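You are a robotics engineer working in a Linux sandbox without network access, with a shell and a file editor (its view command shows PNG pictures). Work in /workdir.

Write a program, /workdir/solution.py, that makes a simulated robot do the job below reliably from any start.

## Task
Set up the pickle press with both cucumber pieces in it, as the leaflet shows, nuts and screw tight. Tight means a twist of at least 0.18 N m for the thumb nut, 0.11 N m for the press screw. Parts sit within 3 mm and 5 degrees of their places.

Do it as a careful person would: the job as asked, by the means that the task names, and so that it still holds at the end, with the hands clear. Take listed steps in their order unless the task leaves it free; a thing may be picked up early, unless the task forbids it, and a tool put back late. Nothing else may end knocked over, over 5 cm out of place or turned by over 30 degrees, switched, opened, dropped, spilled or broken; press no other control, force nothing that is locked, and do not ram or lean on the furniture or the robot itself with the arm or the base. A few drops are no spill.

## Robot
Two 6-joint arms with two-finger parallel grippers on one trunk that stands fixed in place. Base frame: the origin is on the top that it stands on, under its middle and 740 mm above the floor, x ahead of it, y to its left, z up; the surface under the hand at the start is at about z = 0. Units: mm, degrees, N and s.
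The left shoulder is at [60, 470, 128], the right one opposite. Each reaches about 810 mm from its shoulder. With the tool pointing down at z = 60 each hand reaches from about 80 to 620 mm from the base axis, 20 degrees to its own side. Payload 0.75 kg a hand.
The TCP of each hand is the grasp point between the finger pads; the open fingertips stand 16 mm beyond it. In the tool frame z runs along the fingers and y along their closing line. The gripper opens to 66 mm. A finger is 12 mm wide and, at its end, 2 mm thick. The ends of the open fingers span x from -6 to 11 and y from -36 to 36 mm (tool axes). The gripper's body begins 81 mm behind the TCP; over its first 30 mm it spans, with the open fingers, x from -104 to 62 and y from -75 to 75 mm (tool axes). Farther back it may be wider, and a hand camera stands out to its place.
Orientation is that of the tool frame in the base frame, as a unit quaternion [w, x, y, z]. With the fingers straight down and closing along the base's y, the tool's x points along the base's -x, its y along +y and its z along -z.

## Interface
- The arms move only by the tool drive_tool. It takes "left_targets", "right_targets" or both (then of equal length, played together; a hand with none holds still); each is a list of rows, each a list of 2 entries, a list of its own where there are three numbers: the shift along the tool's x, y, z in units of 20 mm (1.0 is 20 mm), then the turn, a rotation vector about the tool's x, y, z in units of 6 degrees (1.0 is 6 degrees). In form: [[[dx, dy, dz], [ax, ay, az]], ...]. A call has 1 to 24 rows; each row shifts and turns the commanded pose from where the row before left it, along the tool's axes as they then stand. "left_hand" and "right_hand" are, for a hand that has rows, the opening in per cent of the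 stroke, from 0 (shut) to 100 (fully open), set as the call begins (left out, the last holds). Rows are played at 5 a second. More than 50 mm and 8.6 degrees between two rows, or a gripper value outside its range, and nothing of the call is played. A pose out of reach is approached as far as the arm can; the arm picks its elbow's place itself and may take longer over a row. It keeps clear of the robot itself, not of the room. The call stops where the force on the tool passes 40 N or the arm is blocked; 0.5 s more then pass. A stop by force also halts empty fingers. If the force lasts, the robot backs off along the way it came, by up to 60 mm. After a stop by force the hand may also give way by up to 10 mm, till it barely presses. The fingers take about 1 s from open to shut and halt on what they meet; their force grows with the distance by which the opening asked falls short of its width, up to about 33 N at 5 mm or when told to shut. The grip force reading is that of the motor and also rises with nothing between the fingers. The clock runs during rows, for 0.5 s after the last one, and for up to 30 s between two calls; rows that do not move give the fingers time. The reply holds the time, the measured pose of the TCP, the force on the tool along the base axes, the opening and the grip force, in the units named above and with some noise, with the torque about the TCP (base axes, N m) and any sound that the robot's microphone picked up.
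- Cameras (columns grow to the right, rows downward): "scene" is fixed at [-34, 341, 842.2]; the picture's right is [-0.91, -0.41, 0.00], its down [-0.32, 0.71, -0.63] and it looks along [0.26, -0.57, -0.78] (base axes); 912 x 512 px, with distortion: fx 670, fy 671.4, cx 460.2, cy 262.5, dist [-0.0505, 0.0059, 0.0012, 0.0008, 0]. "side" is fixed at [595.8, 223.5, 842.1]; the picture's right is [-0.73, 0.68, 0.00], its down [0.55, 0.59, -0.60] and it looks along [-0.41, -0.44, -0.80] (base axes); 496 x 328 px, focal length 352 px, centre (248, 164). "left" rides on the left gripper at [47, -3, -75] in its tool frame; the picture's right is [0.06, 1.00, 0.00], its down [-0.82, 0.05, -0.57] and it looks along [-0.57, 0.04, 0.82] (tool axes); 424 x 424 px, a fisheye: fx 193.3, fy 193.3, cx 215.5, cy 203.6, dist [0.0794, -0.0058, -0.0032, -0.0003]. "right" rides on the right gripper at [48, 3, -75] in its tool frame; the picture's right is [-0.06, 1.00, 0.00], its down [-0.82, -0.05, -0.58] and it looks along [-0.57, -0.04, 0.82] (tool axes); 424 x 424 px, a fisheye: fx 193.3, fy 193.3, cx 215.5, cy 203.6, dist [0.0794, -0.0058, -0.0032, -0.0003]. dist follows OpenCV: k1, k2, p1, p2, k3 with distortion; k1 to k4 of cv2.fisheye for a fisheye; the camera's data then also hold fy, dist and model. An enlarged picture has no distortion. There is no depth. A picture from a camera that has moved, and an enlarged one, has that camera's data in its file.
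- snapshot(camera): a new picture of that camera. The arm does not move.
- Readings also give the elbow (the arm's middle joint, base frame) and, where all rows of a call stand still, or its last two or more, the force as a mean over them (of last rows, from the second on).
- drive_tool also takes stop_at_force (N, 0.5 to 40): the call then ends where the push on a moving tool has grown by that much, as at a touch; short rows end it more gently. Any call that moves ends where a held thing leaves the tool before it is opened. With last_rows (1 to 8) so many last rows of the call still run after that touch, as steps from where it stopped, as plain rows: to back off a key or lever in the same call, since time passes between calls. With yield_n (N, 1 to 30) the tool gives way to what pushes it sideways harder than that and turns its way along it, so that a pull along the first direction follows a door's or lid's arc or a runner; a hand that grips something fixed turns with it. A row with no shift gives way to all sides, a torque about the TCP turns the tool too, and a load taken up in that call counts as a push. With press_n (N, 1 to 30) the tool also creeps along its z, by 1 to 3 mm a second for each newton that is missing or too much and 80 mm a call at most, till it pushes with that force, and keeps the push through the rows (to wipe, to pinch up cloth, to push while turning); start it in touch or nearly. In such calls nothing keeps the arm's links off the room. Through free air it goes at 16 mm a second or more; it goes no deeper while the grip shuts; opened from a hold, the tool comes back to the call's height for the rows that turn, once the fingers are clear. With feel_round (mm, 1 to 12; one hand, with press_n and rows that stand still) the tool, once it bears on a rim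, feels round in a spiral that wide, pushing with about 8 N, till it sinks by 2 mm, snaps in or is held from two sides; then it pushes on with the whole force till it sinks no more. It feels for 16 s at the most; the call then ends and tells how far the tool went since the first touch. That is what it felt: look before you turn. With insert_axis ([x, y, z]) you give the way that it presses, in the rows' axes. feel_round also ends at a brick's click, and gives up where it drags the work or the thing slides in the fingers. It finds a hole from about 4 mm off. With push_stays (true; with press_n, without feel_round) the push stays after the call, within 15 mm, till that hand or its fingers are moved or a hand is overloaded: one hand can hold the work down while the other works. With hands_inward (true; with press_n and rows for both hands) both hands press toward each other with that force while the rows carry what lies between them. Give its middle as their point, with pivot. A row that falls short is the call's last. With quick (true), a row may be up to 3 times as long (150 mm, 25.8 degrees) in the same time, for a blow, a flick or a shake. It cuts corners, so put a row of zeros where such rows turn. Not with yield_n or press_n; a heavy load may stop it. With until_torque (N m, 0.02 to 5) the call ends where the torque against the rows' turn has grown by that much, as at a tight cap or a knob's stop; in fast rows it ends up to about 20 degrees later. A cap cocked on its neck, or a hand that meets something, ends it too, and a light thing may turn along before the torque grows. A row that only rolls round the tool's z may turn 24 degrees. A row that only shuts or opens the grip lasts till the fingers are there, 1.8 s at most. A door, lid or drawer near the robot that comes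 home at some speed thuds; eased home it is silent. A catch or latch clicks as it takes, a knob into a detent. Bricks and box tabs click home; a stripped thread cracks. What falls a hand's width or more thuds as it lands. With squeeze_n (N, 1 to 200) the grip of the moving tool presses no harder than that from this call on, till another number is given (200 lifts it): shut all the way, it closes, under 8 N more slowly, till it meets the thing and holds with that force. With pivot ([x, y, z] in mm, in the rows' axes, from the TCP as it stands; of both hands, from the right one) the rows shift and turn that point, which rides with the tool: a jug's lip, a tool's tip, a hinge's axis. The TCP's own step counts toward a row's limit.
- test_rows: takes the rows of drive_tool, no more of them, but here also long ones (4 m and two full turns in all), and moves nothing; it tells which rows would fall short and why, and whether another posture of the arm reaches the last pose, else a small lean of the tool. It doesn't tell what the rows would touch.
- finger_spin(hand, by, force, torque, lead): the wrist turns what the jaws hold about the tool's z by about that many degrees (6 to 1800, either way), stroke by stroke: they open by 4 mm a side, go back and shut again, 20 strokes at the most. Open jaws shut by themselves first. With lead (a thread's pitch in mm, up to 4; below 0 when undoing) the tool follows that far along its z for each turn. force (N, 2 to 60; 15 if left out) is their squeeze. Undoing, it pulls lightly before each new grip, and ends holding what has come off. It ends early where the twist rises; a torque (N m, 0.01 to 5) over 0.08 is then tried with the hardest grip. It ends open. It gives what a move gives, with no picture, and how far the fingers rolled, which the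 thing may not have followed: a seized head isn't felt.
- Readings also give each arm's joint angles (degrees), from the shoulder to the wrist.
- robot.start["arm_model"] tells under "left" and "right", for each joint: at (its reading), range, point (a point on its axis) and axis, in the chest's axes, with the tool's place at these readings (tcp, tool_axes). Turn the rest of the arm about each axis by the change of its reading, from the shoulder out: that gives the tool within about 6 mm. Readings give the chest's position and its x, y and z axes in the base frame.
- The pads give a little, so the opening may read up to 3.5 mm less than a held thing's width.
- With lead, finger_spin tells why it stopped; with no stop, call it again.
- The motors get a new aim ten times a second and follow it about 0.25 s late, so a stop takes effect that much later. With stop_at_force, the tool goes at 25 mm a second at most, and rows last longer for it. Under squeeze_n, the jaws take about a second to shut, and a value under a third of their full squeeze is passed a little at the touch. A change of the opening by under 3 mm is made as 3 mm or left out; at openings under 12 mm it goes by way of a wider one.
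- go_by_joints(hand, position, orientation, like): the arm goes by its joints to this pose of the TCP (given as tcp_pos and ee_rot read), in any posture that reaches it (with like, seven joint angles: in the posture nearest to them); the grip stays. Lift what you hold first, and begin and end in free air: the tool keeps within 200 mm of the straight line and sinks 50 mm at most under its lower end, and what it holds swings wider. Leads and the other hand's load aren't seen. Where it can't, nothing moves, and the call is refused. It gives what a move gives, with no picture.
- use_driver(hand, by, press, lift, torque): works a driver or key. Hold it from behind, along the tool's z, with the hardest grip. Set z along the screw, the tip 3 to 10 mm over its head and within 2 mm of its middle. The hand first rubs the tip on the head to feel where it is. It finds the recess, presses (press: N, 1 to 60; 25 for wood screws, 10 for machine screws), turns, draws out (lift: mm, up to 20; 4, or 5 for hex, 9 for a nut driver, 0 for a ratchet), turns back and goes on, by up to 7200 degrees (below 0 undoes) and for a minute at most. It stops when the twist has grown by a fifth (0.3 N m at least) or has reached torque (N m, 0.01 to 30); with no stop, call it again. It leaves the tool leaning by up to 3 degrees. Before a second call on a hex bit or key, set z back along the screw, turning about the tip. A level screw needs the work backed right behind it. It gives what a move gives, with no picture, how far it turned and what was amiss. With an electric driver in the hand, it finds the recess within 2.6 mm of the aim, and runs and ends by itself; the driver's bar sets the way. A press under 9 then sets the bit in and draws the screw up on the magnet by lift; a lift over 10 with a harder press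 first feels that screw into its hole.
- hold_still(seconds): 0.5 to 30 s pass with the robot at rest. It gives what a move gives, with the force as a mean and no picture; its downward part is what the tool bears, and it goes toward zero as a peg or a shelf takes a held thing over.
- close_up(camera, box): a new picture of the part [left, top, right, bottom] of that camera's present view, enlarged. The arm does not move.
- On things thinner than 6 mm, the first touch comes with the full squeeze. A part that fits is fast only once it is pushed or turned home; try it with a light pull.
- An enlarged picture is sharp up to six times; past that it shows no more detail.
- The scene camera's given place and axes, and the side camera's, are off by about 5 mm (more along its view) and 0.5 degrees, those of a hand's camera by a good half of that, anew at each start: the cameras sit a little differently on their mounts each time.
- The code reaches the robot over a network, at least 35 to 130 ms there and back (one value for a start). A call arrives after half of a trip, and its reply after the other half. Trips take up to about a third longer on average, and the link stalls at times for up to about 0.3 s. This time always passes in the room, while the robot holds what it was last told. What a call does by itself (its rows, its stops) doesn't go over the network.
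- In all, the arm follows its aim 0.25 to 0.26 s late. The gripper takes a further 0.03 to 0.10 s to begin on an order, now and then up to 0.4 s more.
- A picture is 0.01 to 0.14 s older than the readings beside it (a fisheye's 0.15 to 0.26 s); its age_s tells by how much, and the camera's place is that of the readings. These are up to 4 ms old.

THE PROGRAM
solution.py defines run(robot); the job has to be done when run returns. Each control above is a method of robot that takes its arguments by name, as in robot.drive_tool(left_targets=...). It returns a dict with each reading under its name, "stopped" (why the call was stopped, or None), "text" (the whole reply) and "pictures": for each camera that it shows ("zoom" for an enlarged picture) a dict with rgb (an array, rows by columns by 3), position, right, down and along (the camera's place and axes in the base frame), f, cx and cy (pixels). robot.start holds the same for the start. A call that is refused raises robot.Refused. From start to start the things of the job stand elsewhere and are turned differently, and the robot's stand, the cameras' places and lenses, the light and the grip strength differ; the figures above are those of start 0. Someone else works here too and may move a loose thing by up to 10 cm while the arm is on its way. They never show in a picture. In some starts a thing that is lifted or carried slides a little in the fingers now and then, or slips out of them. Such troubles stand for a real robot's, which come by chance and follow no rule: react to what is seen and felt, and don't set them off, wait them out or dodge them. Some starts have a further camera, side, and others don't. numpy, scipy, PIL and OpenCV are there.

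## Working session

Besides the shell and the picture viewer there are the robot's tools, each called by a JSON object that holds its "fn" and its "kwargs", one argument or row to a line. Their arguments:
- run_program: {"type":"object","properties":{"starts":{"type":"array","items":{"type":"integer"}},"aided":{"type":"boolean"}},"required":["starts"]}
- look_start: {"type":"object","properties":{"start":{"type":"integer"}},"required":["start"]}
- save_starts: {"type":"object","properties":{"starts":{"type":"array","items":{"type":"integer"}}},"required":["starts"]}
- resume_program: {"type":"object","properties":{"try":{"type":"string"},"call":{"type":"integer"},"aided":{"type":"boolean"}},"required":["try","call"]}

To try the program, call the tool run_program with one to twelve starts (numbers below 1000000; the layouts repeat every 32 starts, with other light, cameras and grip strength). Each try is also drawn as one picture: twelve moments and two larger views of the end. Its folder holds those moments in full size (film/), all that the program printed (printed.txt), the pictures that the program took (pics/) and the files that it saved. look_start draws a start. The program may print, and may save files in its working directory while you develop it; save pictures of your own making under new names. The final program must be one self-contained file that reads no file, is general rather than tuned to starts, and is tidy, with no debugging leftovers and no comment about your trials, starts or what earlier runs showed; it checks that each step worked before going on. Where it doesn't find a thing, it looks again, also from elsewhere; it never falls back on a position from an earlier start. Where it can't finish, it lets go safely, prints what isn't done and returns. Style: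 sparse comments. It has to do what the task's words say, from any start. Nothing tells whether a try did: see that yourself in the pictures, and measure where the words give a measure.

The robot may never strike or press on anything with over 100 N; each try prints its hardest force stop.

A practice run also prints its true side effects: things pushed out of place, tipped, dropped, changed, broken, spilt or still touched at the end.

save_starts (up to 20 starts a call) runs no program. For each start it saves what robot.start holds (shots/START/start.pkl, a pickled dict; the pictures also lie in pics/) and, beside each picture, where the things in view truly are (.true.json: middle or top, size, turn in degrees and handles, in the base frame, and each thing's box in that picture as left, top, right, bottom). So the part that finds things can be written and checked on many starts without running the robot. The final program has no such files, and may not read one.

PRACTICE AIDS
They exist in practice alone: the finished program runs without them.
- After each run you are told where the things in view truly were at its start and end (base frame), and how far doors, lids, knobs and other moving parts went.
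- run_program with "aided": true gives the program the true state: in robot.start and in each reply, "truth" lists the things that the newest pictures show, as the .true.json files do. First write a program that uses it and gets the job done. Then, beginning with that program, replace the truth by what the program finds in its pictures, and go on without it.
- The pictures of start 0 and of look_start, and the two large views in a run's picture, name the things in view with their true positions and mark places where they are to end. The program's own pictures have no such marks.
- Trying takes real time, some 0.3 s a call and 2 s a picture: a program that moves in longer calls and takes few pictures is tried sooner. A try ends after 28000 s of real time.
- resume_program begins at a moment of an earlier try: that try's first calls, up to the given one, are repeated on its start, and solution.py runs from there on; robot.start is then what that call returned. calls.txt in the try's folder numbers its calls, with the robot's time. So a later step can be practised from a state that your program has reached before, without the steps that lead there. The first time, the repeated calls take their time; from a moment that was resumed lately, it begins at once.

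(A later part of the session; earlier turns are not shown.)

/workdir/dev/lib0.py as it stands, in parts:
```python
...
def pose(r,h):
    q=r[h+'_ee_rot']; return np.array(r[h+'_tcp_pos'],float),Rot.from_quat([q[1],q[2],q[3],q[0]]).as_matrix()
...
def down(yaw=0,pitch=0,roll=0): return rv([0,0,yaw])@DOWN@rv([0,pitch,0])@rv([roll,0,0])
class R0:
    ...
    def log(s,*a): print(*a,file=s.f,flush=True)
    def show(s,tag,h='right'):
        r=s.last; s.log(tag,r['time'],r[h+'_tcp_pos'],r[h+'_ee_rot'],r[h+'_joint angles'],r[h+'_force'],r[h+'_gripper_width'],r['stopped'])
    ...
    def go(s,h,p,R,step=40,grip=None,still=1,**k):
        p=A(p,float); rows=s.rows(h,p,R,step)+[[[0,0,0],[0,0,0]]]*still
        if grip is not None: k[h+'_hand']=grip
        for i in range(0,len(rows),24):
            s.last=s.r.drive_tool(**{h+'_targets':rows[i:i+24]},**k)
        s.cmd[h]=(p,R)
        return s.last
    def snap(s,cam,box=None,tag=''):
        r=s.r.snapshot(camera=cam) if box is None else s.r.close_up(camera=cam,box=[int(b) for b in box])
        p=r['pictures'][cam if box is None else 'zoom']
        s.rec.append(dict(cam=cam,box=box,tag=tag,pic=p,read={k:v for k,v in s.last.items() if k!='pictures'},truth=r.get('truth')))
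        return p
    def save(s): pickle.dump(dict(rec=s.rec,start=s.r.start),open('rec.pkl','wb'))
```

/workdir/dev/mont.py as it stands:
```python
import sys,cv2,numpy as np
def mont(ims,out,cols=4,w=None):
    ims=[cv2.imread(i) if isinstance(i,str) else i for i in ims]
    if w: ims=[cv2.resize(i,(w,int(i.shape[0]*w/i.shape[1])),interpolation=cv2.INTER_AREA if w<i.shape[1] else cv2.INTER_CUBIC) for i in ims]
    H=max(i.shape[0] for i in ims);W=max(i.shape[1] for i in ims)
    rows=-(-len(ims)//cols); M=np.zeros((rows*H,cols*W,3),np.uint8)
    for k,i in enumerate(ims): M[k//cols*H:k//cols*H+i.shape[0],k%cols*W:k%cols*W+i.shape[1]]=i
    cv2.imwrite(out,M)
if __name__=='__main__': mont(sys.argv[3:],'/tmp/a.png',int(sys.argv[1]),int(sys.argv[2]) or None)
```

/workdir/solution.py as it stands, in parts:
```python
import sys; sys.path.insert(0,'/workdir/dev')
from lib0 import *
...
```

View /tmp/a.png

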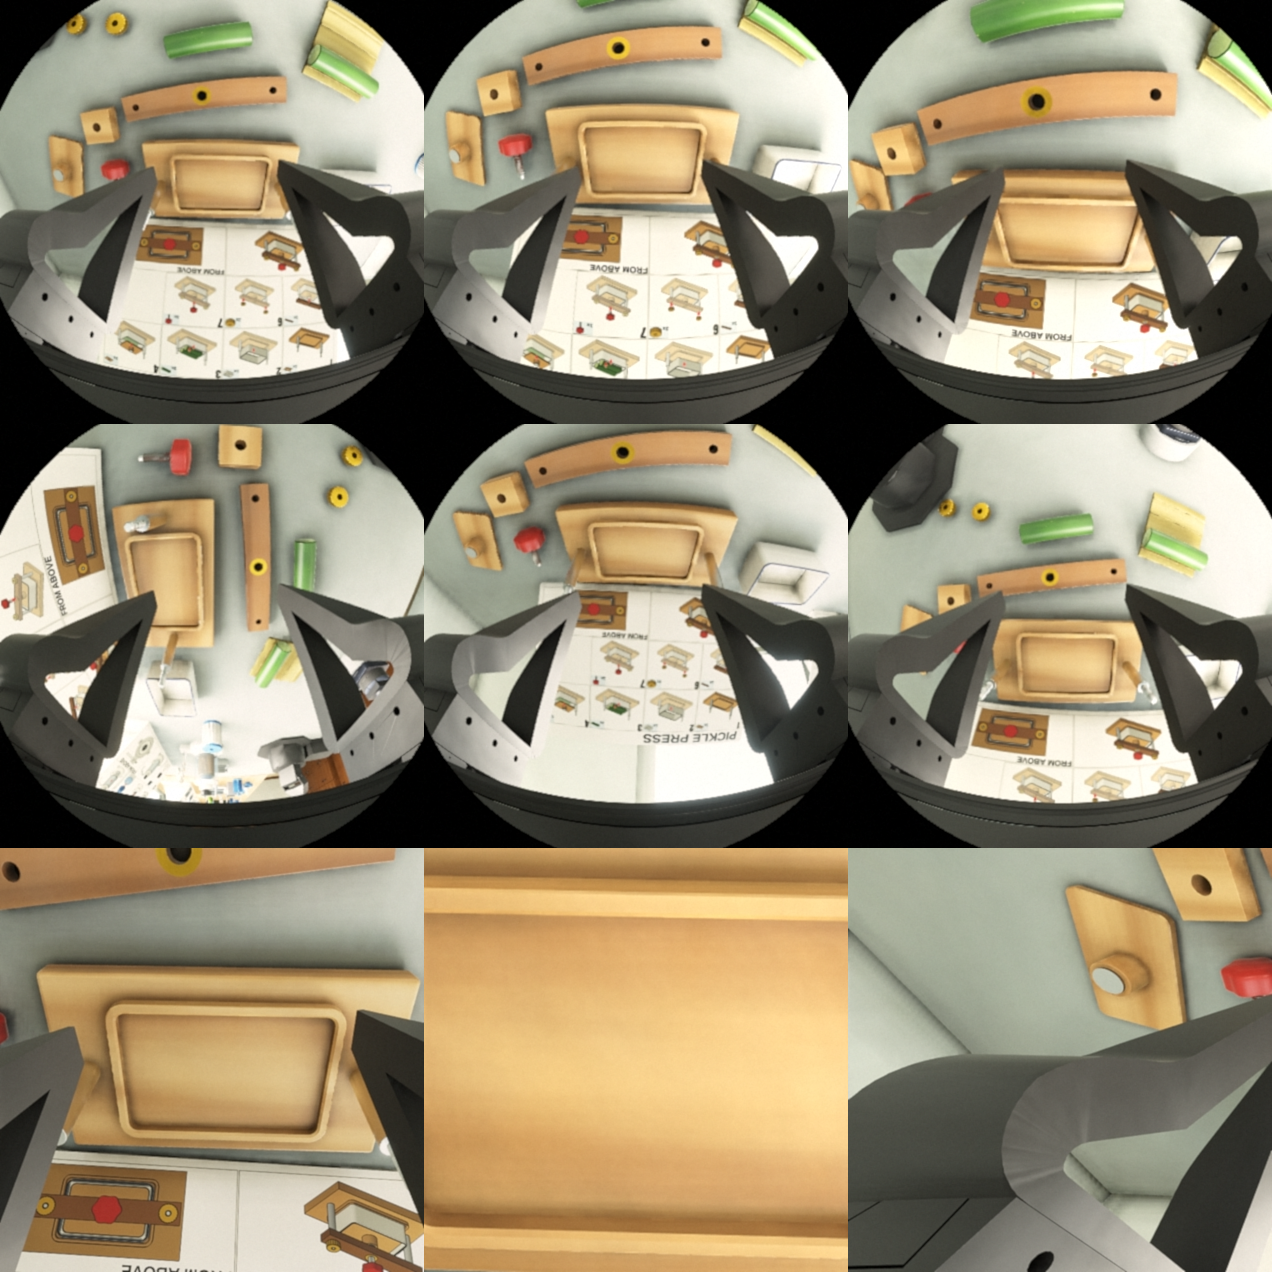

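View /tmp/b.png

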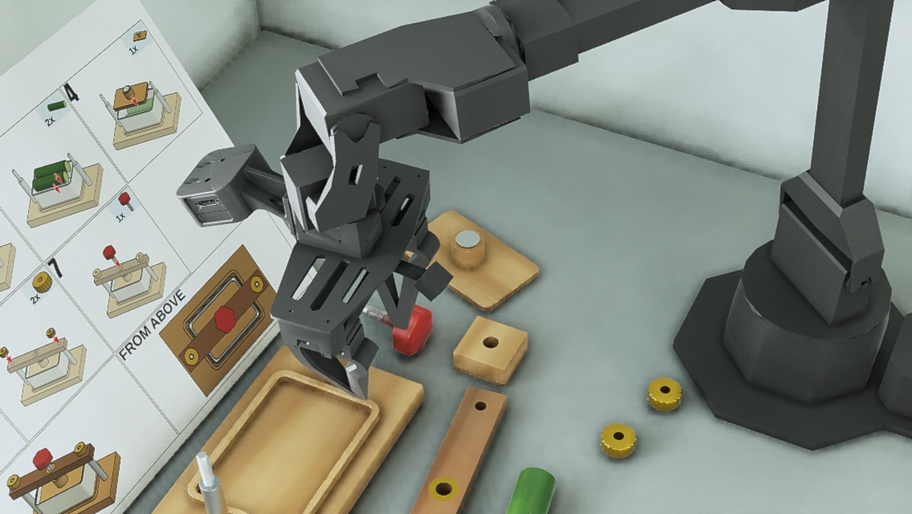

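```bash
cd /workdir; cat > dev/vis0.py <<'E'
import numpy as np, cv2, pickle
from scipy.spatial.transform import Rotation as Rot
from scipy.optimize import least_squares
A=np.array
def rv(v): return Rot.from_rotvec(np.radians(v)).as_matrix()
class Cam:
    def __init__(s,p):
        s.p=A(p['position'],float); R=np.stack([p['right'],p['down'],p['along']],1); u,_,vt=np.linalg.svd(R); s.R=u@vt
        s.f=A([p['f'],p.get('fy',p['f'])]); s.c=A([p['cx'],p['cy']])-.5; s.k=p.get('dist'); s.model=p.get('model'); s.rgb=p['rgb']
    def moved(s,x):
        import copy; c=copy.copy(s); c.p=s.p+x[:3]; c.R=rv(x[3:6])@s.R; return c
    def proj(s,P):
        Q=(A(P,float)-s.p)@s.R; x,y,z=Q[...,0],Q[...,1],Q[...,2]
        if s.model=='fisheye':
            r=np.hypot(x,y)+1e-9; t=np.arctan2(r,z); t2=t*t; k=s.k
            g=t*(1+t2*(k[0]+t2*(k[1]+t2*(k[2]+t2*k[3]))))/r; u,v=x*g,y*g
        else:
            z=np.maximum(z,1e-3); u,v=x/z,y/z
            if s.model=='radial':
                k=s.k; r2=u*u+v*v; g=1+r2*(k[0]+r2*(k[1]+r2*k[4]))
                u,v=u*g+2*k[2]*u*v+k[3]*(r2+2*u*u),v*g+k[2]*(r2+2*v*v)+2*k[3]*u*v
        return np.stack([u,v],-1)*s.f+s.c
    def ray(s,uv):
        m=(A(uv,float)-s.c)/s.f
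        if s.model=='fisheye':
            td=np.linalg.norm(m,axis=-1)+1e-9; t=td.copy(); k=s.k
            for _ in range(8): t2=t*t; t=td/(1+t2*(k[0]+t2*(k[1]+t2*(k[2]+t2*k[3]))))
            d=np.concatenate([m*(np.sin(t)/td)[...,None],np.cos(t)[...,None]],-1)
        else:
            if s.model=='radial':
                m=cv2.undistortPoints(m.reshape(-1,1,2),np.eye(3),A(s.k,float)).reshape(m.shape)
            d=np.concatenate([m,np.ones_like(m[...,:1])],-1); d/=np.linalg.norm(d,axis=-1,keepdims=True)
        return d@s.R.T
    def onz(s,uv,z):
        d=s.ray(uv); return s.p+d*((z-s.p[2])/d[...,2])[...,None]
def samp(im,uv):
    sh=uv.shape[:-1]; u=uv.reshape(sh[0],-1,2).astype(np.float32)
    return cv2.remap(im,u[...,0],u[...,1],cv2.INTER_LINEAR,borderMode=cv2.BORDER_REPLICATE).reshape(sh+im.shape[2:])
def ortho(c,z,x0,x1,y0,y1,res=1):
    X,Y=np.meshgrid(np.arange(x1,x0,-res),np.arange(y1,y0,-res),indexing='ij')
    return samp(c.rgb,c.proj(np.stack([X,Y,np.full(X.shape,z)],-1)))
def rrect(L,W,r,step=6):
    P=[];N=[]
    for k in range(4):
        a,b=(L/2,W/2) if k%2==0 else (W/2,L/2)
        n=max(2,int(2*(b-r)/step)) if not isinstance(step,tuple) else step[k%2]
        t=(np.arange(n)+.5)/n*2-1
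        p=np.stack([np.full(n,a),t*(b-r)],1); nn=np.tile([1.,0],(n,1))
        if r>3:
            an=np.radians([20,45,70]); e=np.stack([np.cos(an),np.sin(an)],1)
            p=np.vstack([p,[a-r,b-r]+r*e]); nn=np.vstack([nn,e])
        M=rv([0,0,90*k])[:2,:2]; P.append(p@M.T); N.append(nn@M.T)
    return np.vstack(P),np.vstack(N)
def circ(r,n=16,c=(0,0)):
    a=np.arange(n)*2*np.pi/n; N=np.stack([np.cos(a),np.sin(a)],1); return N*r+c,N
def at(P,z): return np.column_stack([P,np.broadcast_to(z,len(P))])
E
cat > /tmp/m.py <<'E'
import sys; sys.path.insert(0,'dev')
from vis0 import *
from mont import mont
d=pickle.load(open('runs/006_start0/rec.pkl','rb')); rec=[r for r in d['rec'] if r['cam']=='right' and r['box'] is None]
def ob(c,yaw,p): return rv([0,0,yaw])@A(p,float)+[c[0],c[1],0]
LM=A([ob((269,-195),-83,(-90,0,16)),ob((269,-195),-83,(0,0,16)),ob((269,-195),-83,(90,0,16)),(164,-303,16),(147,-366,16),(300,-348,22),(370,-448,30),(395,-80,124),(395,-260,124)])
ims=[]
for i in (0,6,13,15,22,24):
    c=Cam(rec[i]['pic']); im=cv2.resize(c.rgb[...,::-1],None,fx=1.5,fy=1.5)
    for u in c.proj(LM): cv2.circle(im,(int(u[0]*1.5),int(u[1]*1.5)),2,(255,0,255),-1)
    ims.append(im[:450])
mont(ims,'/tmp/a.png',2)
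E
python3 /tmp/m.py
```

```text
(no output)
```

View /tmp/a.png

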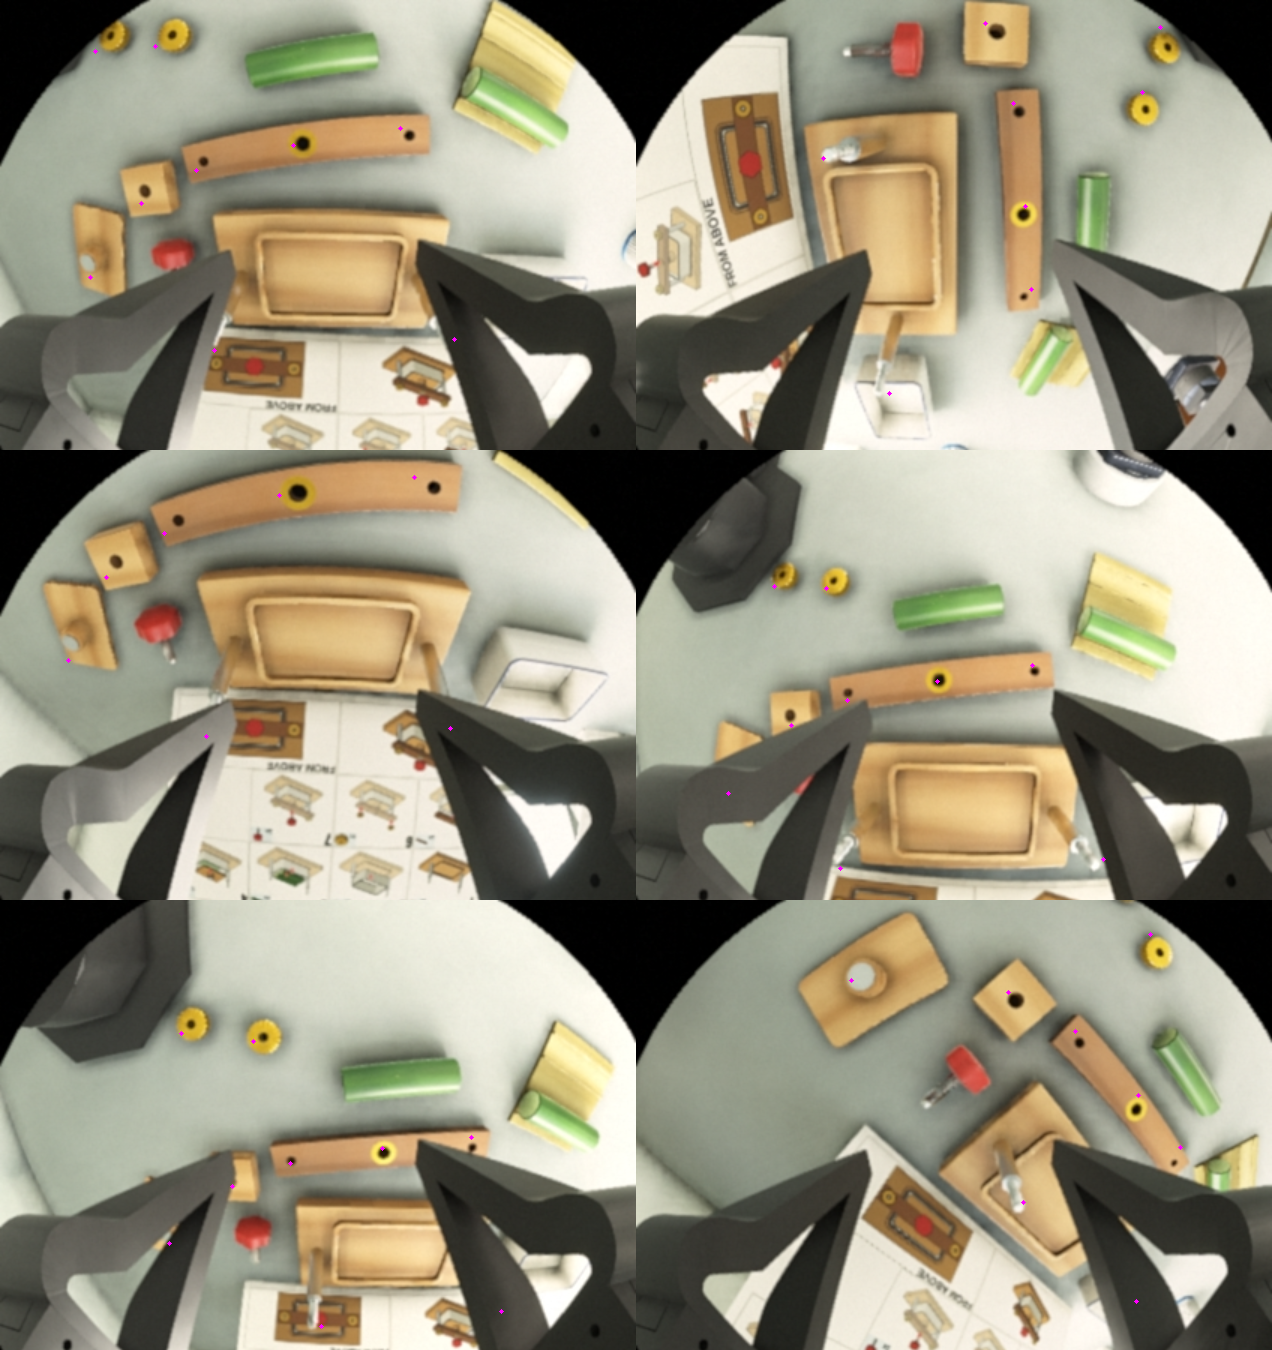

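```bash
cd /workdir; cat > dev/ba0.py <<'E'
import sys; sys.path.insert(0,'/workdir/dev')
from vis0 import *
from mont import mont
from scipy.sparse import lil_matrix
def prism(P,N,z0,z1,eye,ch):
    front=((eye[:2]-P)*N).sum(1)>0
    return at(P,np.where(front,z0,z1)),at(N,0),ch
def ring(r,z,c,ch,n=12): P,N=circ(r,n,c); return at(P,z),at(N,0),ch
DIM=dict(fh=16,yh=92,yr=4.7,ycr=5.5,sr=6,nr=4,lt=8,ldr=10,rimL=146,rimW=101,rimz=22,fL=224,fW=130,lr=8,ybr=11)
def model(name,eye,D):
    if name=='frame': return [prism(*rrect(D['fL'],D['fW'],2,(12,20)),0,D['fh'],eye,'wood')]
    if name=='yoke': return [prism(*rrect(216,34,2,(4,24)),0,16,eye,'wood'),ring(D['yr'],16,(-D['yh'],0),'hole'),ring(D['yr'],16,(D['yh'],0),'hole'),ring(D['ycr'],16,(0,0),'hole')]
    if name=='stand': return [prism(*rrect(48,48,2,(5,5)),0,22,eye,'wood'),ring(D['sr'],22,(0,0),'hole')]
    if name=='lid': return [prism(*rrect(118,73,D['lr'],(6,10)),0,D['lt'],eye,'wood'),ring(D['ldr'],30,(0,0),'grey')]
    if name[:3]=='nut': return [ring(D['nr'],16,(0,0),'hole')]
def world(name,o,cam,D):
    R=rv([0,0,o[2]]); t=A([o[0],o[1],0]); parts=model(name,R.T@(cam.p-t),D)
    return np.vstack([p[0] for p in parts])@R.T+t,np.vstack([p[1] for p in parts])@R.T,np.concatenate([[p[2]]*len(p[0]) for p in parts])
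def chans(rgb):
    f=rgb.astype(np.float32); rb=f[...,0]-f[...,2]
    return dict(wood=-rb,hole=f[...,0],grey=rb)
def search(cam,ch,P,N,K,L):
    uv=cam.proj(P); T=np.cross([0,0,1],N); t=cam.proj(P+.1*T)-uv; n=np.stack([t[:,1],-t[:,0]],1); n/=np.linalg.norm(n,axis=1,keepdims=True)+1e-9
    n*=np.sign(((cam.proj(P+.1*N)-uv)*n).sum(1))[:,None]
    s=np.arange(-L-1,L+1.01,.5); pts=uv[:,None]+s[None,:,None]*n[:,None]
    prof=np.zeros(pts.shape[:2],np.float32)
    for k in set(K): prof[K==k]=samp(ch[k],pts[K==k])
    g=prof[:,4:]-prof[:,:-4]; s=s[2:-2]
    j=np.clip(g.argmax(1),1,len(s)-2); i=np.arange(len(j)); a,b,c=g[i,j-1],g[i,j],g[i,j+1]
    d=s[j]+.5*np.clip((a-c)/(2*(a-2*b+c)-1e-6),-1,1)
    lum=samp(cam.rgb.max(2),pts)
    fing=(samp(cam.mask,pts).max(1)>0)
    ok=(b>20)&(b>=a)&(b>=c)&~fing&(np.abs(uv-212).max(1)<208)
    return uv+d[:,None]*n,n,ok
def ba(cams,objs,D,free,Ls,fix='frame'):
    X=np.zeros((len(cams),6)); chs=[chans(c.rgb) for c in cams]; names=list(objs)
    for it,L in enumerate(Ls):
        obs=[]
        for i,c in enumerate(cams):
            for nme in names:
                cm=c.moved(X[i]); P,N,K=world(nme,objs[nme],cm,D); m,n,ok=search(cm,chs[i],P,N,K,L)
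                if ok.sum()>5: obs.append((i,nme,cm,m,n,ok))
        full=L<=3; fr=free if full else []
        nc=X.size
        def unpack(x): return x[:nc].reshape(-1,6),{k:x[nc+3*j:nc+3*j+3] for j,k in enumerate(names)},{**D,**dict(zip(fr,x[nc+3*len(names):]))}
        x0=np.concatenate([X.ravel()]+[objs[k] for k in names]+[[D[k] for k in fr]])
        def res(x):
            X_,O,D_=unpack(x); cs=[c.moved(v) for c,v in zip(cams,X_)]; r=[]
            for i,nme,cm,m,n,ok in obs: r.append(((cs[i].proj(world(nme,O[nme],cm,D_)[0])-m)*n).sum(1)[ok])
            r.append(((x-x0)[nc:nc+3*len(names)].reshape(-1,3)*A([100 if(k==fix or not full) else .1 for k in names])[:,None]).ravel())
            r.append((X_*[.02,.02,.02,.05,.05,.05]).ravel())
            return np.concatenate(r)
        x=x0.copy()
        for _ in range(3):
            r=res(x); J=np.zeros((len(r),len(x))); own=np.concatenate([np.full(o[5].sum(),o[0]) for o in obs]+[np.full(3*len(names),-1),np.repeat(np.arange(len(cams)),6)])
            for k in range(6):
                y=x.copy(); y[k:nc:6]+=.01; dr=(res(y)-r)/.01; w=np.where(own>=0)[0]; J[w,own[w]*6+k]=dr[w]
            for k in range(nc,len(x)):
                y=x.copy(); y[k]+=.01; J[:,k]=(res(y)-r)/.01
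            w=1/(1+(r/(L/4))**2); w[-nc-3*len(names):]=1
            x-=np.linalg.solve(J.T@(J*w[:,None])+1e-6*np.eye(len(x)),J.T@(w*r))
        X,objs,D=unpack(x)
    print('med res',np.median(np.abs(r)))
    return X,objs,D,obs
def fmask(cams):
    st=np.stack([c.rgb for c in cams]).astype(float); m=np.median(st.max(3),0)<125; m&=np.median(st.max(3)-st.min(3),0)<25
    return cv2.dilate(m.astype(np.uint8),np.ones((5,5),np.uint8))
if __name__=='__main__':
    np.set_printoptions(precision=2,suppress=True,linewidth=170)
    d=pickle.load(open('runs/006_start0/rec.pkl','rb')); rec=[r for r in d['rec'] if r['cam']=='right' and r['box'] is None]
    cams=[Cam(r['pic']) for r in rec]; M=fmask(cams)
    for c in cams: c.mask=M
    objs={k:A(v,float) for k,v in dict(frame=(395,-170,-90),yoke=(269,-195,-83),stand=(300,-348,-90),lid=(370,-448,161),nut1=(164,-303,0),nut2=(147,-366,0)).items()}
    X,objs,D,obs=ba(cams,objs,DIM,['fh','yh','yr','ycr','sr','nr','lt','ldr','fL','fW'],[14,10,7,5,3,2,2])
    print(objs); print({k:round(float(v),2) for k,v in D.items()})
    for x,r in zip(X,rec): print(x,A(r['read']['right_joint angles'])[[0,1,3,4,5,6]])
    pickle.dump((X,rec),open('/tmp/ba.pkl','wb'))
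    ims=[]
    for i in (0,6,13,22):
        c=cams[i].moved(X[i]); im=cv2.resize(c.rgb[...,::-1],None,fx=1.5,fy=1.5)
        for k in objs:
            for u in c.proj(world(k,objs[k],c,D)[0]): im[int(np.clip((u[1]+.5)*1.5,0,635)),int(np.clip((u[0]+.5)*1.5,0,635))]=(255,0,0)
        ims.append(im[:400])
    mont(ims,'/tmp/a.png',2)
E
time python3 dev/ba0.py
```

```text
med res 0.15130184710066596
{'frame': array([ 395.05, -169.99,  -89.98]), 'yoke': array([ 267.38, -195.33,  -83.24]), 'stand': array([ 298.88, -348.59,  -90.12]), 'lid': array([ 369.89, -451.13,  161.18]), 'nut1': array([ 162.45, -303.52,   -0.05]), 'nut2': array([ 145.55, -366.64,    0.02])}
{'fh': 19.07, 'yh': 90.28, 'yr': 4.08, 'ycr': 5.76, 'sr': 6.18, 'nr': 3.62, 'lt': 5.66, 'ldr': 11.06, 'rimL': 146.0, 'rimW': 101.0, 'rimz': 22.0, 'fL': 225.58, 'fW': 129.66, 'lr': 8.0, 'ybr': 11.0}
[-0.07 -4.13  1.42 -0.93  0.38  3.72] [51.5  4.4 90.  -0.3 85.8 51.5]
[-0.17 -3.85  1.48 -0.87  0.32  3.76] [46.2 11.1 80.8 -0.3 88.  46.2]
[ 0.02 -4.26  1.09 -0.86  0.35  3.75] [46.1 11.6 87.1 -0.3 80.6 46.2]
[ 0.14 -4.66  0.66 -0.94  0.65  3.69] [ 51.4  11.  102.7  -0.3  67.7  51.5]
[ 0.23 -4.04  1.   -0.9   0.53  3.7 ] [51.6  6.7 89.5 -0.3 85.5 51.6]
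[ 1.67 -2.49  1.65 -0.91  0.27  3.74] [48.7  1.9 94.5 -0.3 84.8  3.9]
[ 4.54 -2.73  1.19 -0.22  0.55  3.73] [ 43.1   1.9  93.7  -0.4  85.1 -46.8]
[ 5.93  1.82  0.85 -0.41  1.02  3.82] [  34.6    5.4   88.5   -0.4   86.1 -100.1]
[ 4.53 -2.33  1.37 -0.22  0.5   3.72] [ 42.7   3.5  92.7  -0.4  85.4 -47.6]
[ 2.34 -2.61  1.61 -0.87  0.3   3.74] [48.2  1.9 94.7 -0.4 84.6  3. ]
[ 0.15 -3.98  1.29 -0.97  0.38  3.74] [51.4  4.5 90.  -0.3 85.5 51.1]
[-2.3  -2.49 -0.02 -0.98  0.45  3.86] [ 55.5  12.5  79.2  -0.3  88.4 100.4]
[ 0.09 -3.97  1.28 -0.88  0.47  3.74] [51.8  6.4 89.1 -0.4 85.8 51.9]
[-1.05 -4.81  0.74 -2.5   0.33  3.3 ] [ 62.5  -2.  102.8 -23.6  70.   68.5]
[ 0.14 -3.63  1.   -0.98  0.44  3.73] [51.7  4.4 90.  -0.5 85.5 51.7]
[ 1.55 -3.19  1.68  0.73  0.52  3.52] [ 43.1  16.3  77.1  16.5 104.7  44.6]
[ 0.11 -3.86  1.27 -0.9   0.48  3.74] [51.2  6.5 88.9 -0.2 86.  51. ]
[ 0.42 -2.69  2.31 -1.04  1.98  3.34] [ 58.1  18.8  73.6 -14.  108.8  56. ]
[ 0.08 -4.14  1.25 -0.89  0.49  3.74] [51.7  6.5 89.  -0.6 86.  51.8]
[-0.18 -4.59 -0.44 -0.71 -1.08  3.41] [ 42.2  -4.8 105.8  19.7  64.4  35.9]
[ 0.11 -3.9   1.24 -0.96  0.4   3.71] [51.3  4.7 89.6 -0.3 85.8 51.4]
[ 0.87 -3.64  2.27 -0.9   0.52  3.76] [65.7 20.3 68.  -0.5 92.1 65.7]
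[ 0.1  -3.33  1.53 -1.13  0.49  3.69] [ 58.4 -16.9 114.3  -0.5  83.4  58.5]
[ 0.22 -3.14  2.85 -0.98  0.74  3.69] [ 30.5 -15.8 112.   -0.3  83.5  30.6]
[ 3.96 -4.67  2.58 -0.47  0.72  3.69] [ 24.   -1.9  97.6  -0.3  84.3 -20.7]
[ 0.44 -2.33  1.88 -1.04  0.39  3.76] [ 51.3   5.6  73.1  -0.4 101.6  51.3]
[-0.02 -3.67  1.07 -0.96  0.44  3.74] [51.3  5.6 89.1 -0.4 86.2 51.3]
[ 1.61 -3.52  1.23 -0.87  0.55  3.75] [55.3 28.4 59.3 -0.4 92.5 55.2]
[ 0.14 -4.13  1.31 -0.89  0.49  3.75] [51.4  6.5 89.  -0.4 85.9 51.5]
real	0m37.722s
user	0m39.232s
sys	0m0.550s
```

View /tmp/a.png

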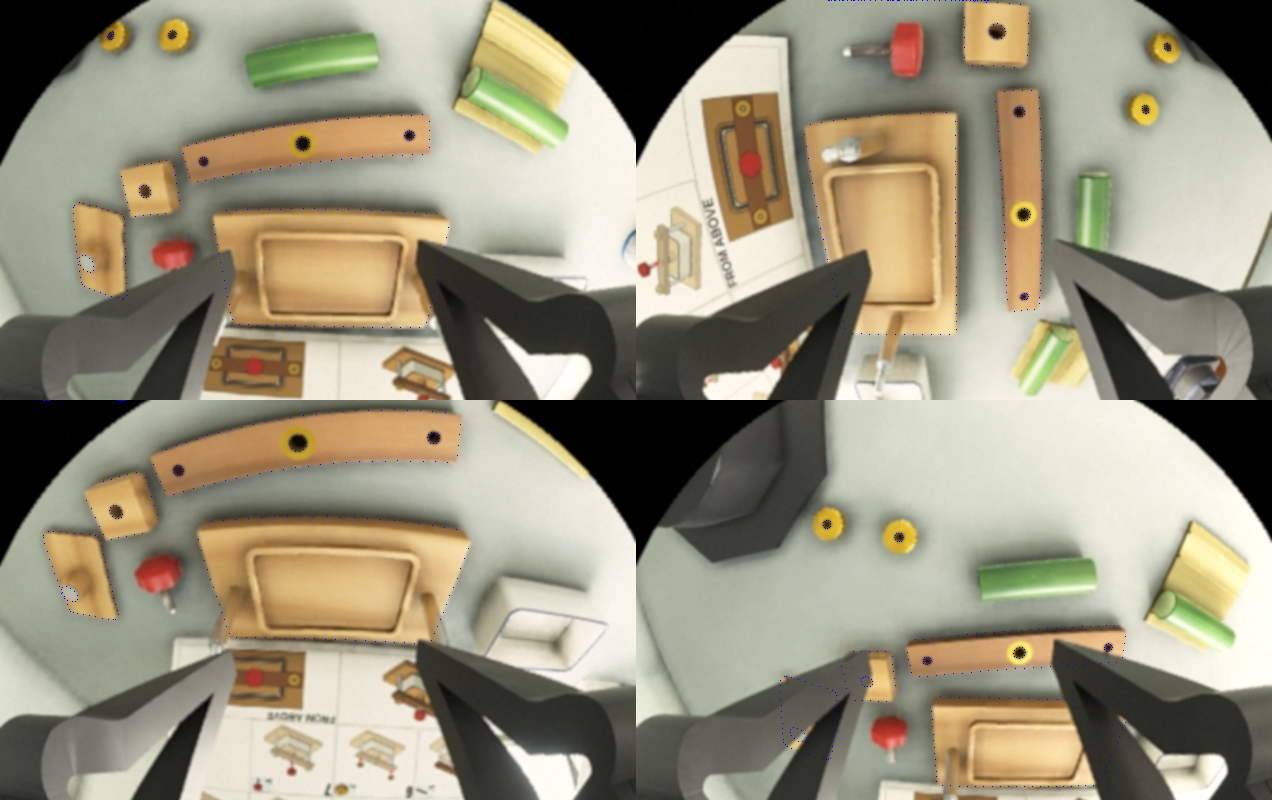

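```bash
cd /workdir; cat > /tmp/m.py <<'E'
import sys; sys.path.insert(0,'dev')
from vis0 import *
from lib0 import pose
np.set_printoptions(precision=2,suppress=True,linewidth=170)
X,rec=pickle.load(open('/tmp/ba.pkl','rb')); st=pickle.load(open('runs/006_start0/rec.pkl','rb'))['start']; am=st['arm_model']['right']
IDX=[0,1,3,4,5,6]
def fk(q):
    R=np.eye(3);t=np.zeros(3); ax=[];pt=[]
    for j,k in enumerate(IDX):
        a=A(am['axis'][k]);p=A(am['point'][k])+[0,0,128]
        ax.append(R@a);pt.append(R@p+t)
        Rj=rv(a/np.linalg.norm(a)*(q[j]-am['at'][k])); t=t+R@(p-Rj@p); R=R@Rj
    return R@(A(am['tcp'])+[0,0,128])+t,R@A(am['tool_axes']).T,A(ax),A(pt)
data=[]
for x,r in zip(X,rec):
    q=A(r['read']['right_joint angles'])[IDX]; p,R,ax,pt=fk(q); pr,Rr=pose(r['read'],'right'); c=Cam(r['pic'])
    data.append((x,c,ax,pt,p,R))
    if len(data)<8: print(p-pr,np.degrees(Rot.from_matrix(R@Rr.T).as_rotvec()),Rr.T@(c.p-pr))
def pred(th,c,ax,pt,p,R):
    dq=np.radians(th[:6]).copy()
    com=[(pt[2]+pt[1])/2,(pt[2]+pt[4])/2,(pt[4]+p)/2]
    for n,(j,ms) in enumerate([(1,[.5,.7,.9]),(2,[0,.7,.9]),(4,[0,0,.9]),(3,[0,0,.9])]):
        tau=sum(m*ax[j]@np.cross(cm-pt[j],[0,0,-9.81]) for m,cm in zip(ms,com))/1000
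        dq[j]+=np.radians(th[12+n])*tau
    dp=(np.cross(ax,c.p-pt)*dq[:,None]).sum(0)+R@th[6:9]+th[16:19]; dw=np.degrees(dq@ax)+R@th[9:12]
    return np.concatenate([dp,dw])
for nm,pw in (('noSag',[3]*6+[2.5]*3+[.3]*3+[1e-4]*4+[1e-4]*3),('noSag+shift',[3]*6+[2.5]*3+[.3]*3+[1e-4]*4+[1.]*3),('sag',[3]*6+[2.5]*3+[.3]*3+[1]*4+[1e-4]*3),('sag+shift',[3]*6+[2.5]*3+[.3]*3+[1]*4+[1]*3)):
    f=lambda th:np.concatenate([(pred(th,*d[1:])-d[0])/([.3]*3+[.1]*3) for d in data]+[th/pw])
    o=least_squares(f,np.zeros(19)); r=o.fun[:-19].reshape(-1,6)*([.3]*3+[.1]*3)
    print(nm,o.x,'\n rms',np.sqrt((r**2).mean(0)))
print(r)
E
python3 /tmp/m.py
```

```text
[ 0.13 -0.22 -0.22] [ 0.    0.08 -0.02] [ 46.9    3.15 -75.31]
[-0.09 -0.1  -0.38] [-0.02  0.13  0.08] [ 46.8    2.86 -75.38]
[0.3  0.12 0.48] [ 0.07 -0.06  0.02] [ 46.8    3.01 -75.66]
[-0.38 -0.01 -0.27] [-0.12  0.04 -0.03] [ 46.86   3.09 -75.51]
[0.03 0.23 0.04] [ 0.09 -0.03 -0.02] [ 47.16   3.08 -75.46]
[-0.1   0.02  0.01] [ 0.03 -0.01 -0.03] [ 46.72   2.52 -75.49]
[ 0.07  0.17 -0.05] [ 0.01 -0.    0.05] [ 47.27   1.99 -75.4 ]
noSag [-0.2   0.51 -0.19 -0.    0.58 -3.89  0.99 -0.42 -3.31  0.23 -0.16 -0.05 -0.   -0.   -0.   -0.    0.    0.    0.  ] 
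 rms [0.56 0.61 0.5  0.11 0.11 0.07]
noSag+shift [-0.06  0.37  0.27  0.01  0.28 -3.76  1.17 -0.34 -2.57  0.22 -0.17 -0.04 -0.   -0.   -0.   -0.    1.48  0.08  2.19] 
 rms [0.53 0.55 0.48 0.11 0.11 0.04]
sag [-0.2   0.84  1.05  0.    0.5  -3.9   1.06 -0.43 -3.84  0.22 -0.17 -0.04 -0.06 -0.32  0.03 -0.36  0.    0.    0.  ] 
 rms [0.56 0.6  0.4  0.1  0.12 0.05]
sag+shift [-0.11  0.72  1.24  0.01  0.27 -3.81  1.15 -0.35 -2.85  0.22 -0.18 -0.03 -0.05 -0.29  0.14 -0.12  0.93 -0.06  2.18] 
 rms [0.55 0.55 0.41 0.1  0.11 0.04]
[[ 0.26  0.38 -0.09 -0.02  0.05  0.01]
 [ 0.38 -0.01 -0.19 -0.01  0.13 -0.03]
 [-0.14  0.04  0.13 -0.05  0.09 -0.02]
 [-0.87 -0.27  0.49 -0.02 -0.11  0.04]
 [-0.06  0.2   0.4   0.01 -0.03  0.04]
 [ 1.29 -1.19  0.07  0.21  0.16 -0.  ]
 [ 0.38  1.03  0.28 -0.23 -0.02  0.  ]
 [-1.13 -0.86 -0.09  0.16 -0.26 -0.08]
 [ 0.37  0.6   0.03 -0.17  0.08  0.02]
 [ 0.62 -1.12  0.13  0.18  0.13  0.01]
 [ 0.07  0.2   0.03  0.01  0.04 -0.  ]
 [ 0.53  0.62  0.64 -0.04  0.11 -0.12]
 [ 0.11  0.2   0.1  -0.03  0.01  0.  ]
 [ 0.18  0.8  -0.34 -0.13 -0.06 -0.1 ]
 [ 0.07 -0.11  0.32  0.01 -0.02  0.01]
 [ 0.11 -0.56  0.06  0.05  0.04  0.03]
 [ 0.09  0.06  0.12  0.01  0.01  0.  ]
 [-0.24  0.37  0.16  0.02 -0.03  0.05]
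 [ 0.08  0.36  0.14 -0.02  0.01 -0.  ]
 [ 0.28 -0.01  0.28 -0.05  0.09  0.02]
 [ 0.09  0.15  0.08  0.01  0.02  0.03]
 [-0.51 -0.07 -1.21 -0.12 -0.31 -0.03]
 [ 0.04 -0.08  0.27  0.03 -0.06  0.04]
 [-0.1  -0.55 -0.85  0.22 -0.03  0.05]
 [-1.17  0.81 -0.85  0.05 -0.1   0.05]
 [ 0.33 -0.72 -0.59  0.07  0.06 -0.02]
 [ 0.21 -0.09  0.3   0.04  0.03  0.  ]
 [-1.36 -0.54 -0.07 -0.04 -0.23 -0.01]
 [ 0.03  0.34  0.07 -0.02  0.01 -0.01]]
```

```bash
cd /workdir; cat >> dev/lib0.py <<'E'
SH={'left':A([60,470,128.]),'right':A([60,-470,128.])}
def Ry(a): return rv([0,a,0])
def Rz(a): return rv([0,0,a])
def fk(h,q):
    R1=Rz(q[0]); R3=R1@Ry(q[1]+q[2]); R=R3@Rz(q[3])@Ry(q[4])@Rz(q[5])
    return SH[h]+R1@Ry(q[1])@[60,0,300]+R3@[0,0,300]+R@[0,0,199.7],R
def ik(h,p,R):
    w=p-199.7*R[:,2]-SH[h]; q1=np.degrees(np.arctan2(w[1],w[0])); r=np.hypot(w[0],w[1]); d2=r*r+w[2]**2; L=np.hypot(60,300)
    e=np.arccos(np.clip((d2-L*L-9e4)/(600*L),-1,1)); a=np.arctan2(r,w[2])-np.arctan2(300*np.sin(e),L+300*np.cos(e)); o=np.arctan2(60,300)
    q2,q3=np.degrees([a-o,e+o]); M=(Rz(q1)@Ry(q2+q3)).T@R
    return A([q1,q2,q3,*np.degrees([np.arctan2(M[1,2],M[0,2]),np.arccos(M[2,2]),np.arctan2(M[2,1],-M[2,0])])])
E
cat > solution.py <<'E'
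import sys; sys.path.insert(0,'/workdir/dev')
from lib0 import *
np.set_printoptions(precision=2,suppress=True,linewidth=170)
def run(robot):
    s=R0(robot); h='right'; out=[]
    s.go('left',[250,330,300],down(0))
    for p in ([345,-120,170],[250,-330,100]):
        s.go(h,[p[0],p[1],190],down(90)); s.go(h,p,down(90),still=3)
        q0=ik(h,*s.cmd[h]); s.log('q0',q0,s.last[h+'_joint angles'])
        for j in range(6):
            a=[1,2,1.5,1.5,1.5,2][j]
            for f in (1,1.1,1.2,1.2,0,-1,-1.1,-1.2,-1.2,0):
                q=q0.copy(); q[j]+=a*f
                s.go(h,*fk(h,q),still=0); qm=ik(h,*pose(s.last,h)); out.append((j,q-q0,qm-q0,s.last[h+'_force'],s.last[h+'_ft_torque']))
    pickle.dump(out,open('fr.pkl','wb'))
    s.go(h,[250,-330,190],down(90))
    r=s.last=robot.go_by_joints(hand=h,position=[300,-200,200],orientation=[0,0,1,0]); s.show('gbj'); s.cmd[h]=(A([300,-200,200.]),down(0))
    s.go(h,[300,-200,200],down(0),still=5); s.show('still')
    s.go(h,[170,-200,120],down(0),still=3)
    for g in (100,60,30,0):
        s.go(h,[170,-200,120],down(0),grip=g,still=6); s.show(f'g{g}'); s.snap(h,tag=f'g{g}'); s.snap(h,[130,110,300,280],tag=f'g{g}')
    s.go(h,[300,-200,220],down(0))
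    c=robot.start['pictures']['scene']; d=A([300,-200,290])-c['position']; u=c['cx']+c['f']*(d@c['right'])/(d@c['along']); v=c['cy']+c['f']*(d@c['down'])/(d@c['along'])
    for g,y in ((100,30),(0,30),(0,120),(100,120)):
        s.go(h,[300,-200,220],down(y),grip=g,still=6); s.snap('scene',[u-90,v-70,u+90,v+70],tag='grip')
    s.save()
E
```

```text
(no output)
```

{"fn": "run_program", "kwargs": {
  "starts": [0]
}}

```text
start 0: the program ran to its end; ended at 133 s after 150 calls; force stops 0; side effects: none; picture: runs/007_start0/film.png
truly, at the start (base frame, mm): enamel dish middle [412.0, 57.0, 25.0], turned 92.0 degrees; cucumber piece middle [198.0, -188.0, 15.0], turned -81.0 degrees; cucumber piece middle [219.0, -11.0, 21.0], turned -105.0 degrees; drop lid middle [370.0, -448.0, 15.0], turned 161.0 degrees; yoke bar middle [269.0, -195.0, 8.0], turned -83.0 degrees; thumb nut middle [164.0, -303.0, 8.0], turned -12.0 degrees; thumb nut middle [147.0, -366.0, 8.0], turned 79.0 degrees; press screw middle [388.0, -335.0, 21.0], turned -5.0 degrees; bamboo board middle [189.0, -3.0, 5.0], turned -105.0 degrees; screw stand middle [300.0, -348.0, 11.0], turned -90.0 degrees; press frame middle [395.0, -170.0, 62.0], turned -90.0 degrees; new cartridge middle [335.0, 250.0, 38.0], turned 90.0 degrees; leaflet middle [582.0, -160.0, 133.0], turned -92.0 degrees; lock knob middle [355.0, 420.0, 159.0], turned -90.0 degrees; sealing collar middle [355.0, 420.0, 116.0], turned -90.0 degrees; filter housing middle [355.0, 420.0, 87.0], turned 90.0 degrees
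truly, at the end (base frame, mm): enamel dish middle [412.0, 57.0, 25.0], turned 92.0 degrees; cucumber piece middle [198.0, -188.0, 15.0], turned -81.0 degrees; cucumber piece middle [219.0, -11.0, 21.0], turned -105.0 degrees; drop lid middle [370.0, -448.0, 15.0], turned 161.0 degrees; yoke bar middle [269.0, -195.0, 8.0], turned -83.0 degrees; thumb nut middle [164.0, -303.0, 8.0], turned -12.0 degrees; thumb nut middle [147.0, -366.0, 8.0], turned 79.0 degrees; press screw middle [388.0, -335.0, 21.0], turned -5.0 degrees; lock knob middle [355.0, 420.0, 159.0], turned -90.0 degrees; press frame middle [395.0, -170.0, 62.0], turned -90.0 degrees; sealing collar middle [355.0, 420.0, 116.0], turned -90.0 degrees; filter housing middle [355.0, 420.0, 87.0], turned 90.0 degrees; screw stand middle [300.0, -348.0, 11.0], turned -90.0 degrees; stained cartridge middle [355.0, 420.0, 70.0], turned 90.0 degrees; new cartridge middle [335.0, 250.0, 38.0], turned 90.0 degrees; leaflet middle [582.0, -160.0, 133.0], turned -92.0 degrees
```

```bash
cd /workdir; D=$(ls -d runs/*|tail -1); cat $D/log.txt; python3 - <<E
import pickle,numpy as np
np.set_printoptions(precision=2,suppress=True,linewidth=170)
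o=pickle.load(open('$D/fr.pkl','rb'))
for k in range(12):
    b=o[k*10:k*10+10]; j=b[0][0]
    print(j,'cmd',np.array([x[1][j] for x in b]) if k<6 else '','lag',np.array([x[1][j]-x[2][j] for x in b]))
E
Z=($(ls $D/pics/*zoom.png)); python3 dev/mont.py 4 0 ${Z[@]:0:4}; cp /tmp/a.png /tmp/b.png;  python3 dev/mont.py 2 800 ${Z[@]:4:4}
```

```text
q0 [ 50.84  18.54  75.98   0.    85.48 -39.16] [50.9, 18.8, 0.0, 74.9, -0.4, 86.3, -38.9]
q0 [ 36.38 -17.54 133.73   0.    63.8  -53.62] [36.3, -18.4, 0.0, 133.4, -0.2, 64.1, -53.8]
gbj 105.8 [298.9, -202.3, 196.2] [-0.003, -0.002, 1.0, -0.005] [48.3, 0.7, 0.0, 95.4, -0.1, 84.7, 48.0] [-2.8, -4.6, -2.6] 65.9 None
still 107.6 [298.9, -201.5, 195.8] [-0.004, -0.002, 1.0, -0.004] [48.3, 0.8, 0.0, 95.3, 0.1, 84.7, 48.0] [-1.9, -2.3, -0.6] 65.9 None
g100 111.5 [170.4, -201.1, 111.4] [-0.006, -0.001, 1.0, -0.013] [67.6, -7.0, 0.0, 121.0, 0.2, 67.7, 67.4] [2.0, 3.7, 0.1] 65.9 None
g60 114.0 [169.7, -201.6, 111.3] [-0.004, -0.001, 1.0, -0.014] [67.8, -7.1, 0.0, 121.1, -0.1, 67.7, 67.7] [2.0, 3.8, 0.3] 40.0 None
g30 116.3 [169.6, -201.7, 111.4] [-0.004, -0.001, 1.0, -0.014] [67.8, -7.2, 0.0, 121.2, -0.1, 67.7, 67.7] [0.9, 1.4, -0.9] 20.2 None
g0 118.6 [169.6, -201.7, 111.6] [-0.004, -0.001, 1.0, -0.013] [67.9, -7.2, 0.0, 121.2, -0.1, 67.7, 67.7] [0.8, 1.7, -0.8] 0.0 None
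0 cmd [ 1.   1.1  1.2  1.2  0.  -1.  -1.1 -1.2 -1.2  0. ] lag [ 0.2   0.23  0.1   0.07 -0.18 -0.01  0.02 -0.07 -0.07 -0.04]
1 cmd [ 2.   2.2  2.4  2.4  0.  -2.  -2.2 -2.4 -2.4  0. ] lag [ 0.18  0.28 -0.   -0.01 -2.26 -2.15 -2.4  -2.05 -2.04 -0.02]
2 cmd [ 1.5   1.65  1.8   1.8   0.   -1.5  -1.65 -1.8  -1.8   0.  ] lag [ 0.55  0.14  0.12  0.12 -0.18 -0.61 -0.57 -0.27 -0.19  0.62]
3 cmd [ 1.5   1.65  1.8   1.8   0.   -1.5  -1.65 -1.8  -1.8   0.  ] lag [0.57 0.72 0.76 0.76 0.1  0.34 0.19 0.04 0.03 0.78]
4 cmd [ 1.5   1.65  1.8   1.8   0.   -1.5  -1.65 -1.8  -1.8   0.  ] lag [ 0.29  0.29  0.36  0.16 -0.87 -0.74 -0.38 -0.53 -0.54  0.4 ]
5 cmd [ 2.   2.2  2.4  2.4  0.  -2.  -2.2 -2.4 -2.4  0. ] lag [ 0.05  0.09 -0.03 -0.03 -0.57 -0.48 -0.19 -0.38 -0.38  0.32]
0 cmd  lag [ 0.21  0.34  0.44  0.41 -0.16 -0.36 -0.21 -0.24 -0.24  0.09]
1 cmd  lag [ 0.66  0.56  0.72  0.71 -1.26 -1.26 -1.13 -1.13 -1.13  0.66]
2 cmd  lag [ 0.47  0.26  0.31  0.27 -0.38 -0.54 -0.57 -0.55 -0.46  0.53]
3 cmd  lag [0.49 0.4  0.3  0.3  0.18 0.21 0.22 0.07 0.07 0.32]
4 cmd  lag [ 0.33  0.36  0.55  0.48 -0.3  -0.28 -0.4  -0.24 -0.22  0.3 ]
5 cmd  lag [-0.11  0.06 -0.19 -0.2  -1.01 -0.71 -0.91 -0.24 -0.2  -0.16]
```

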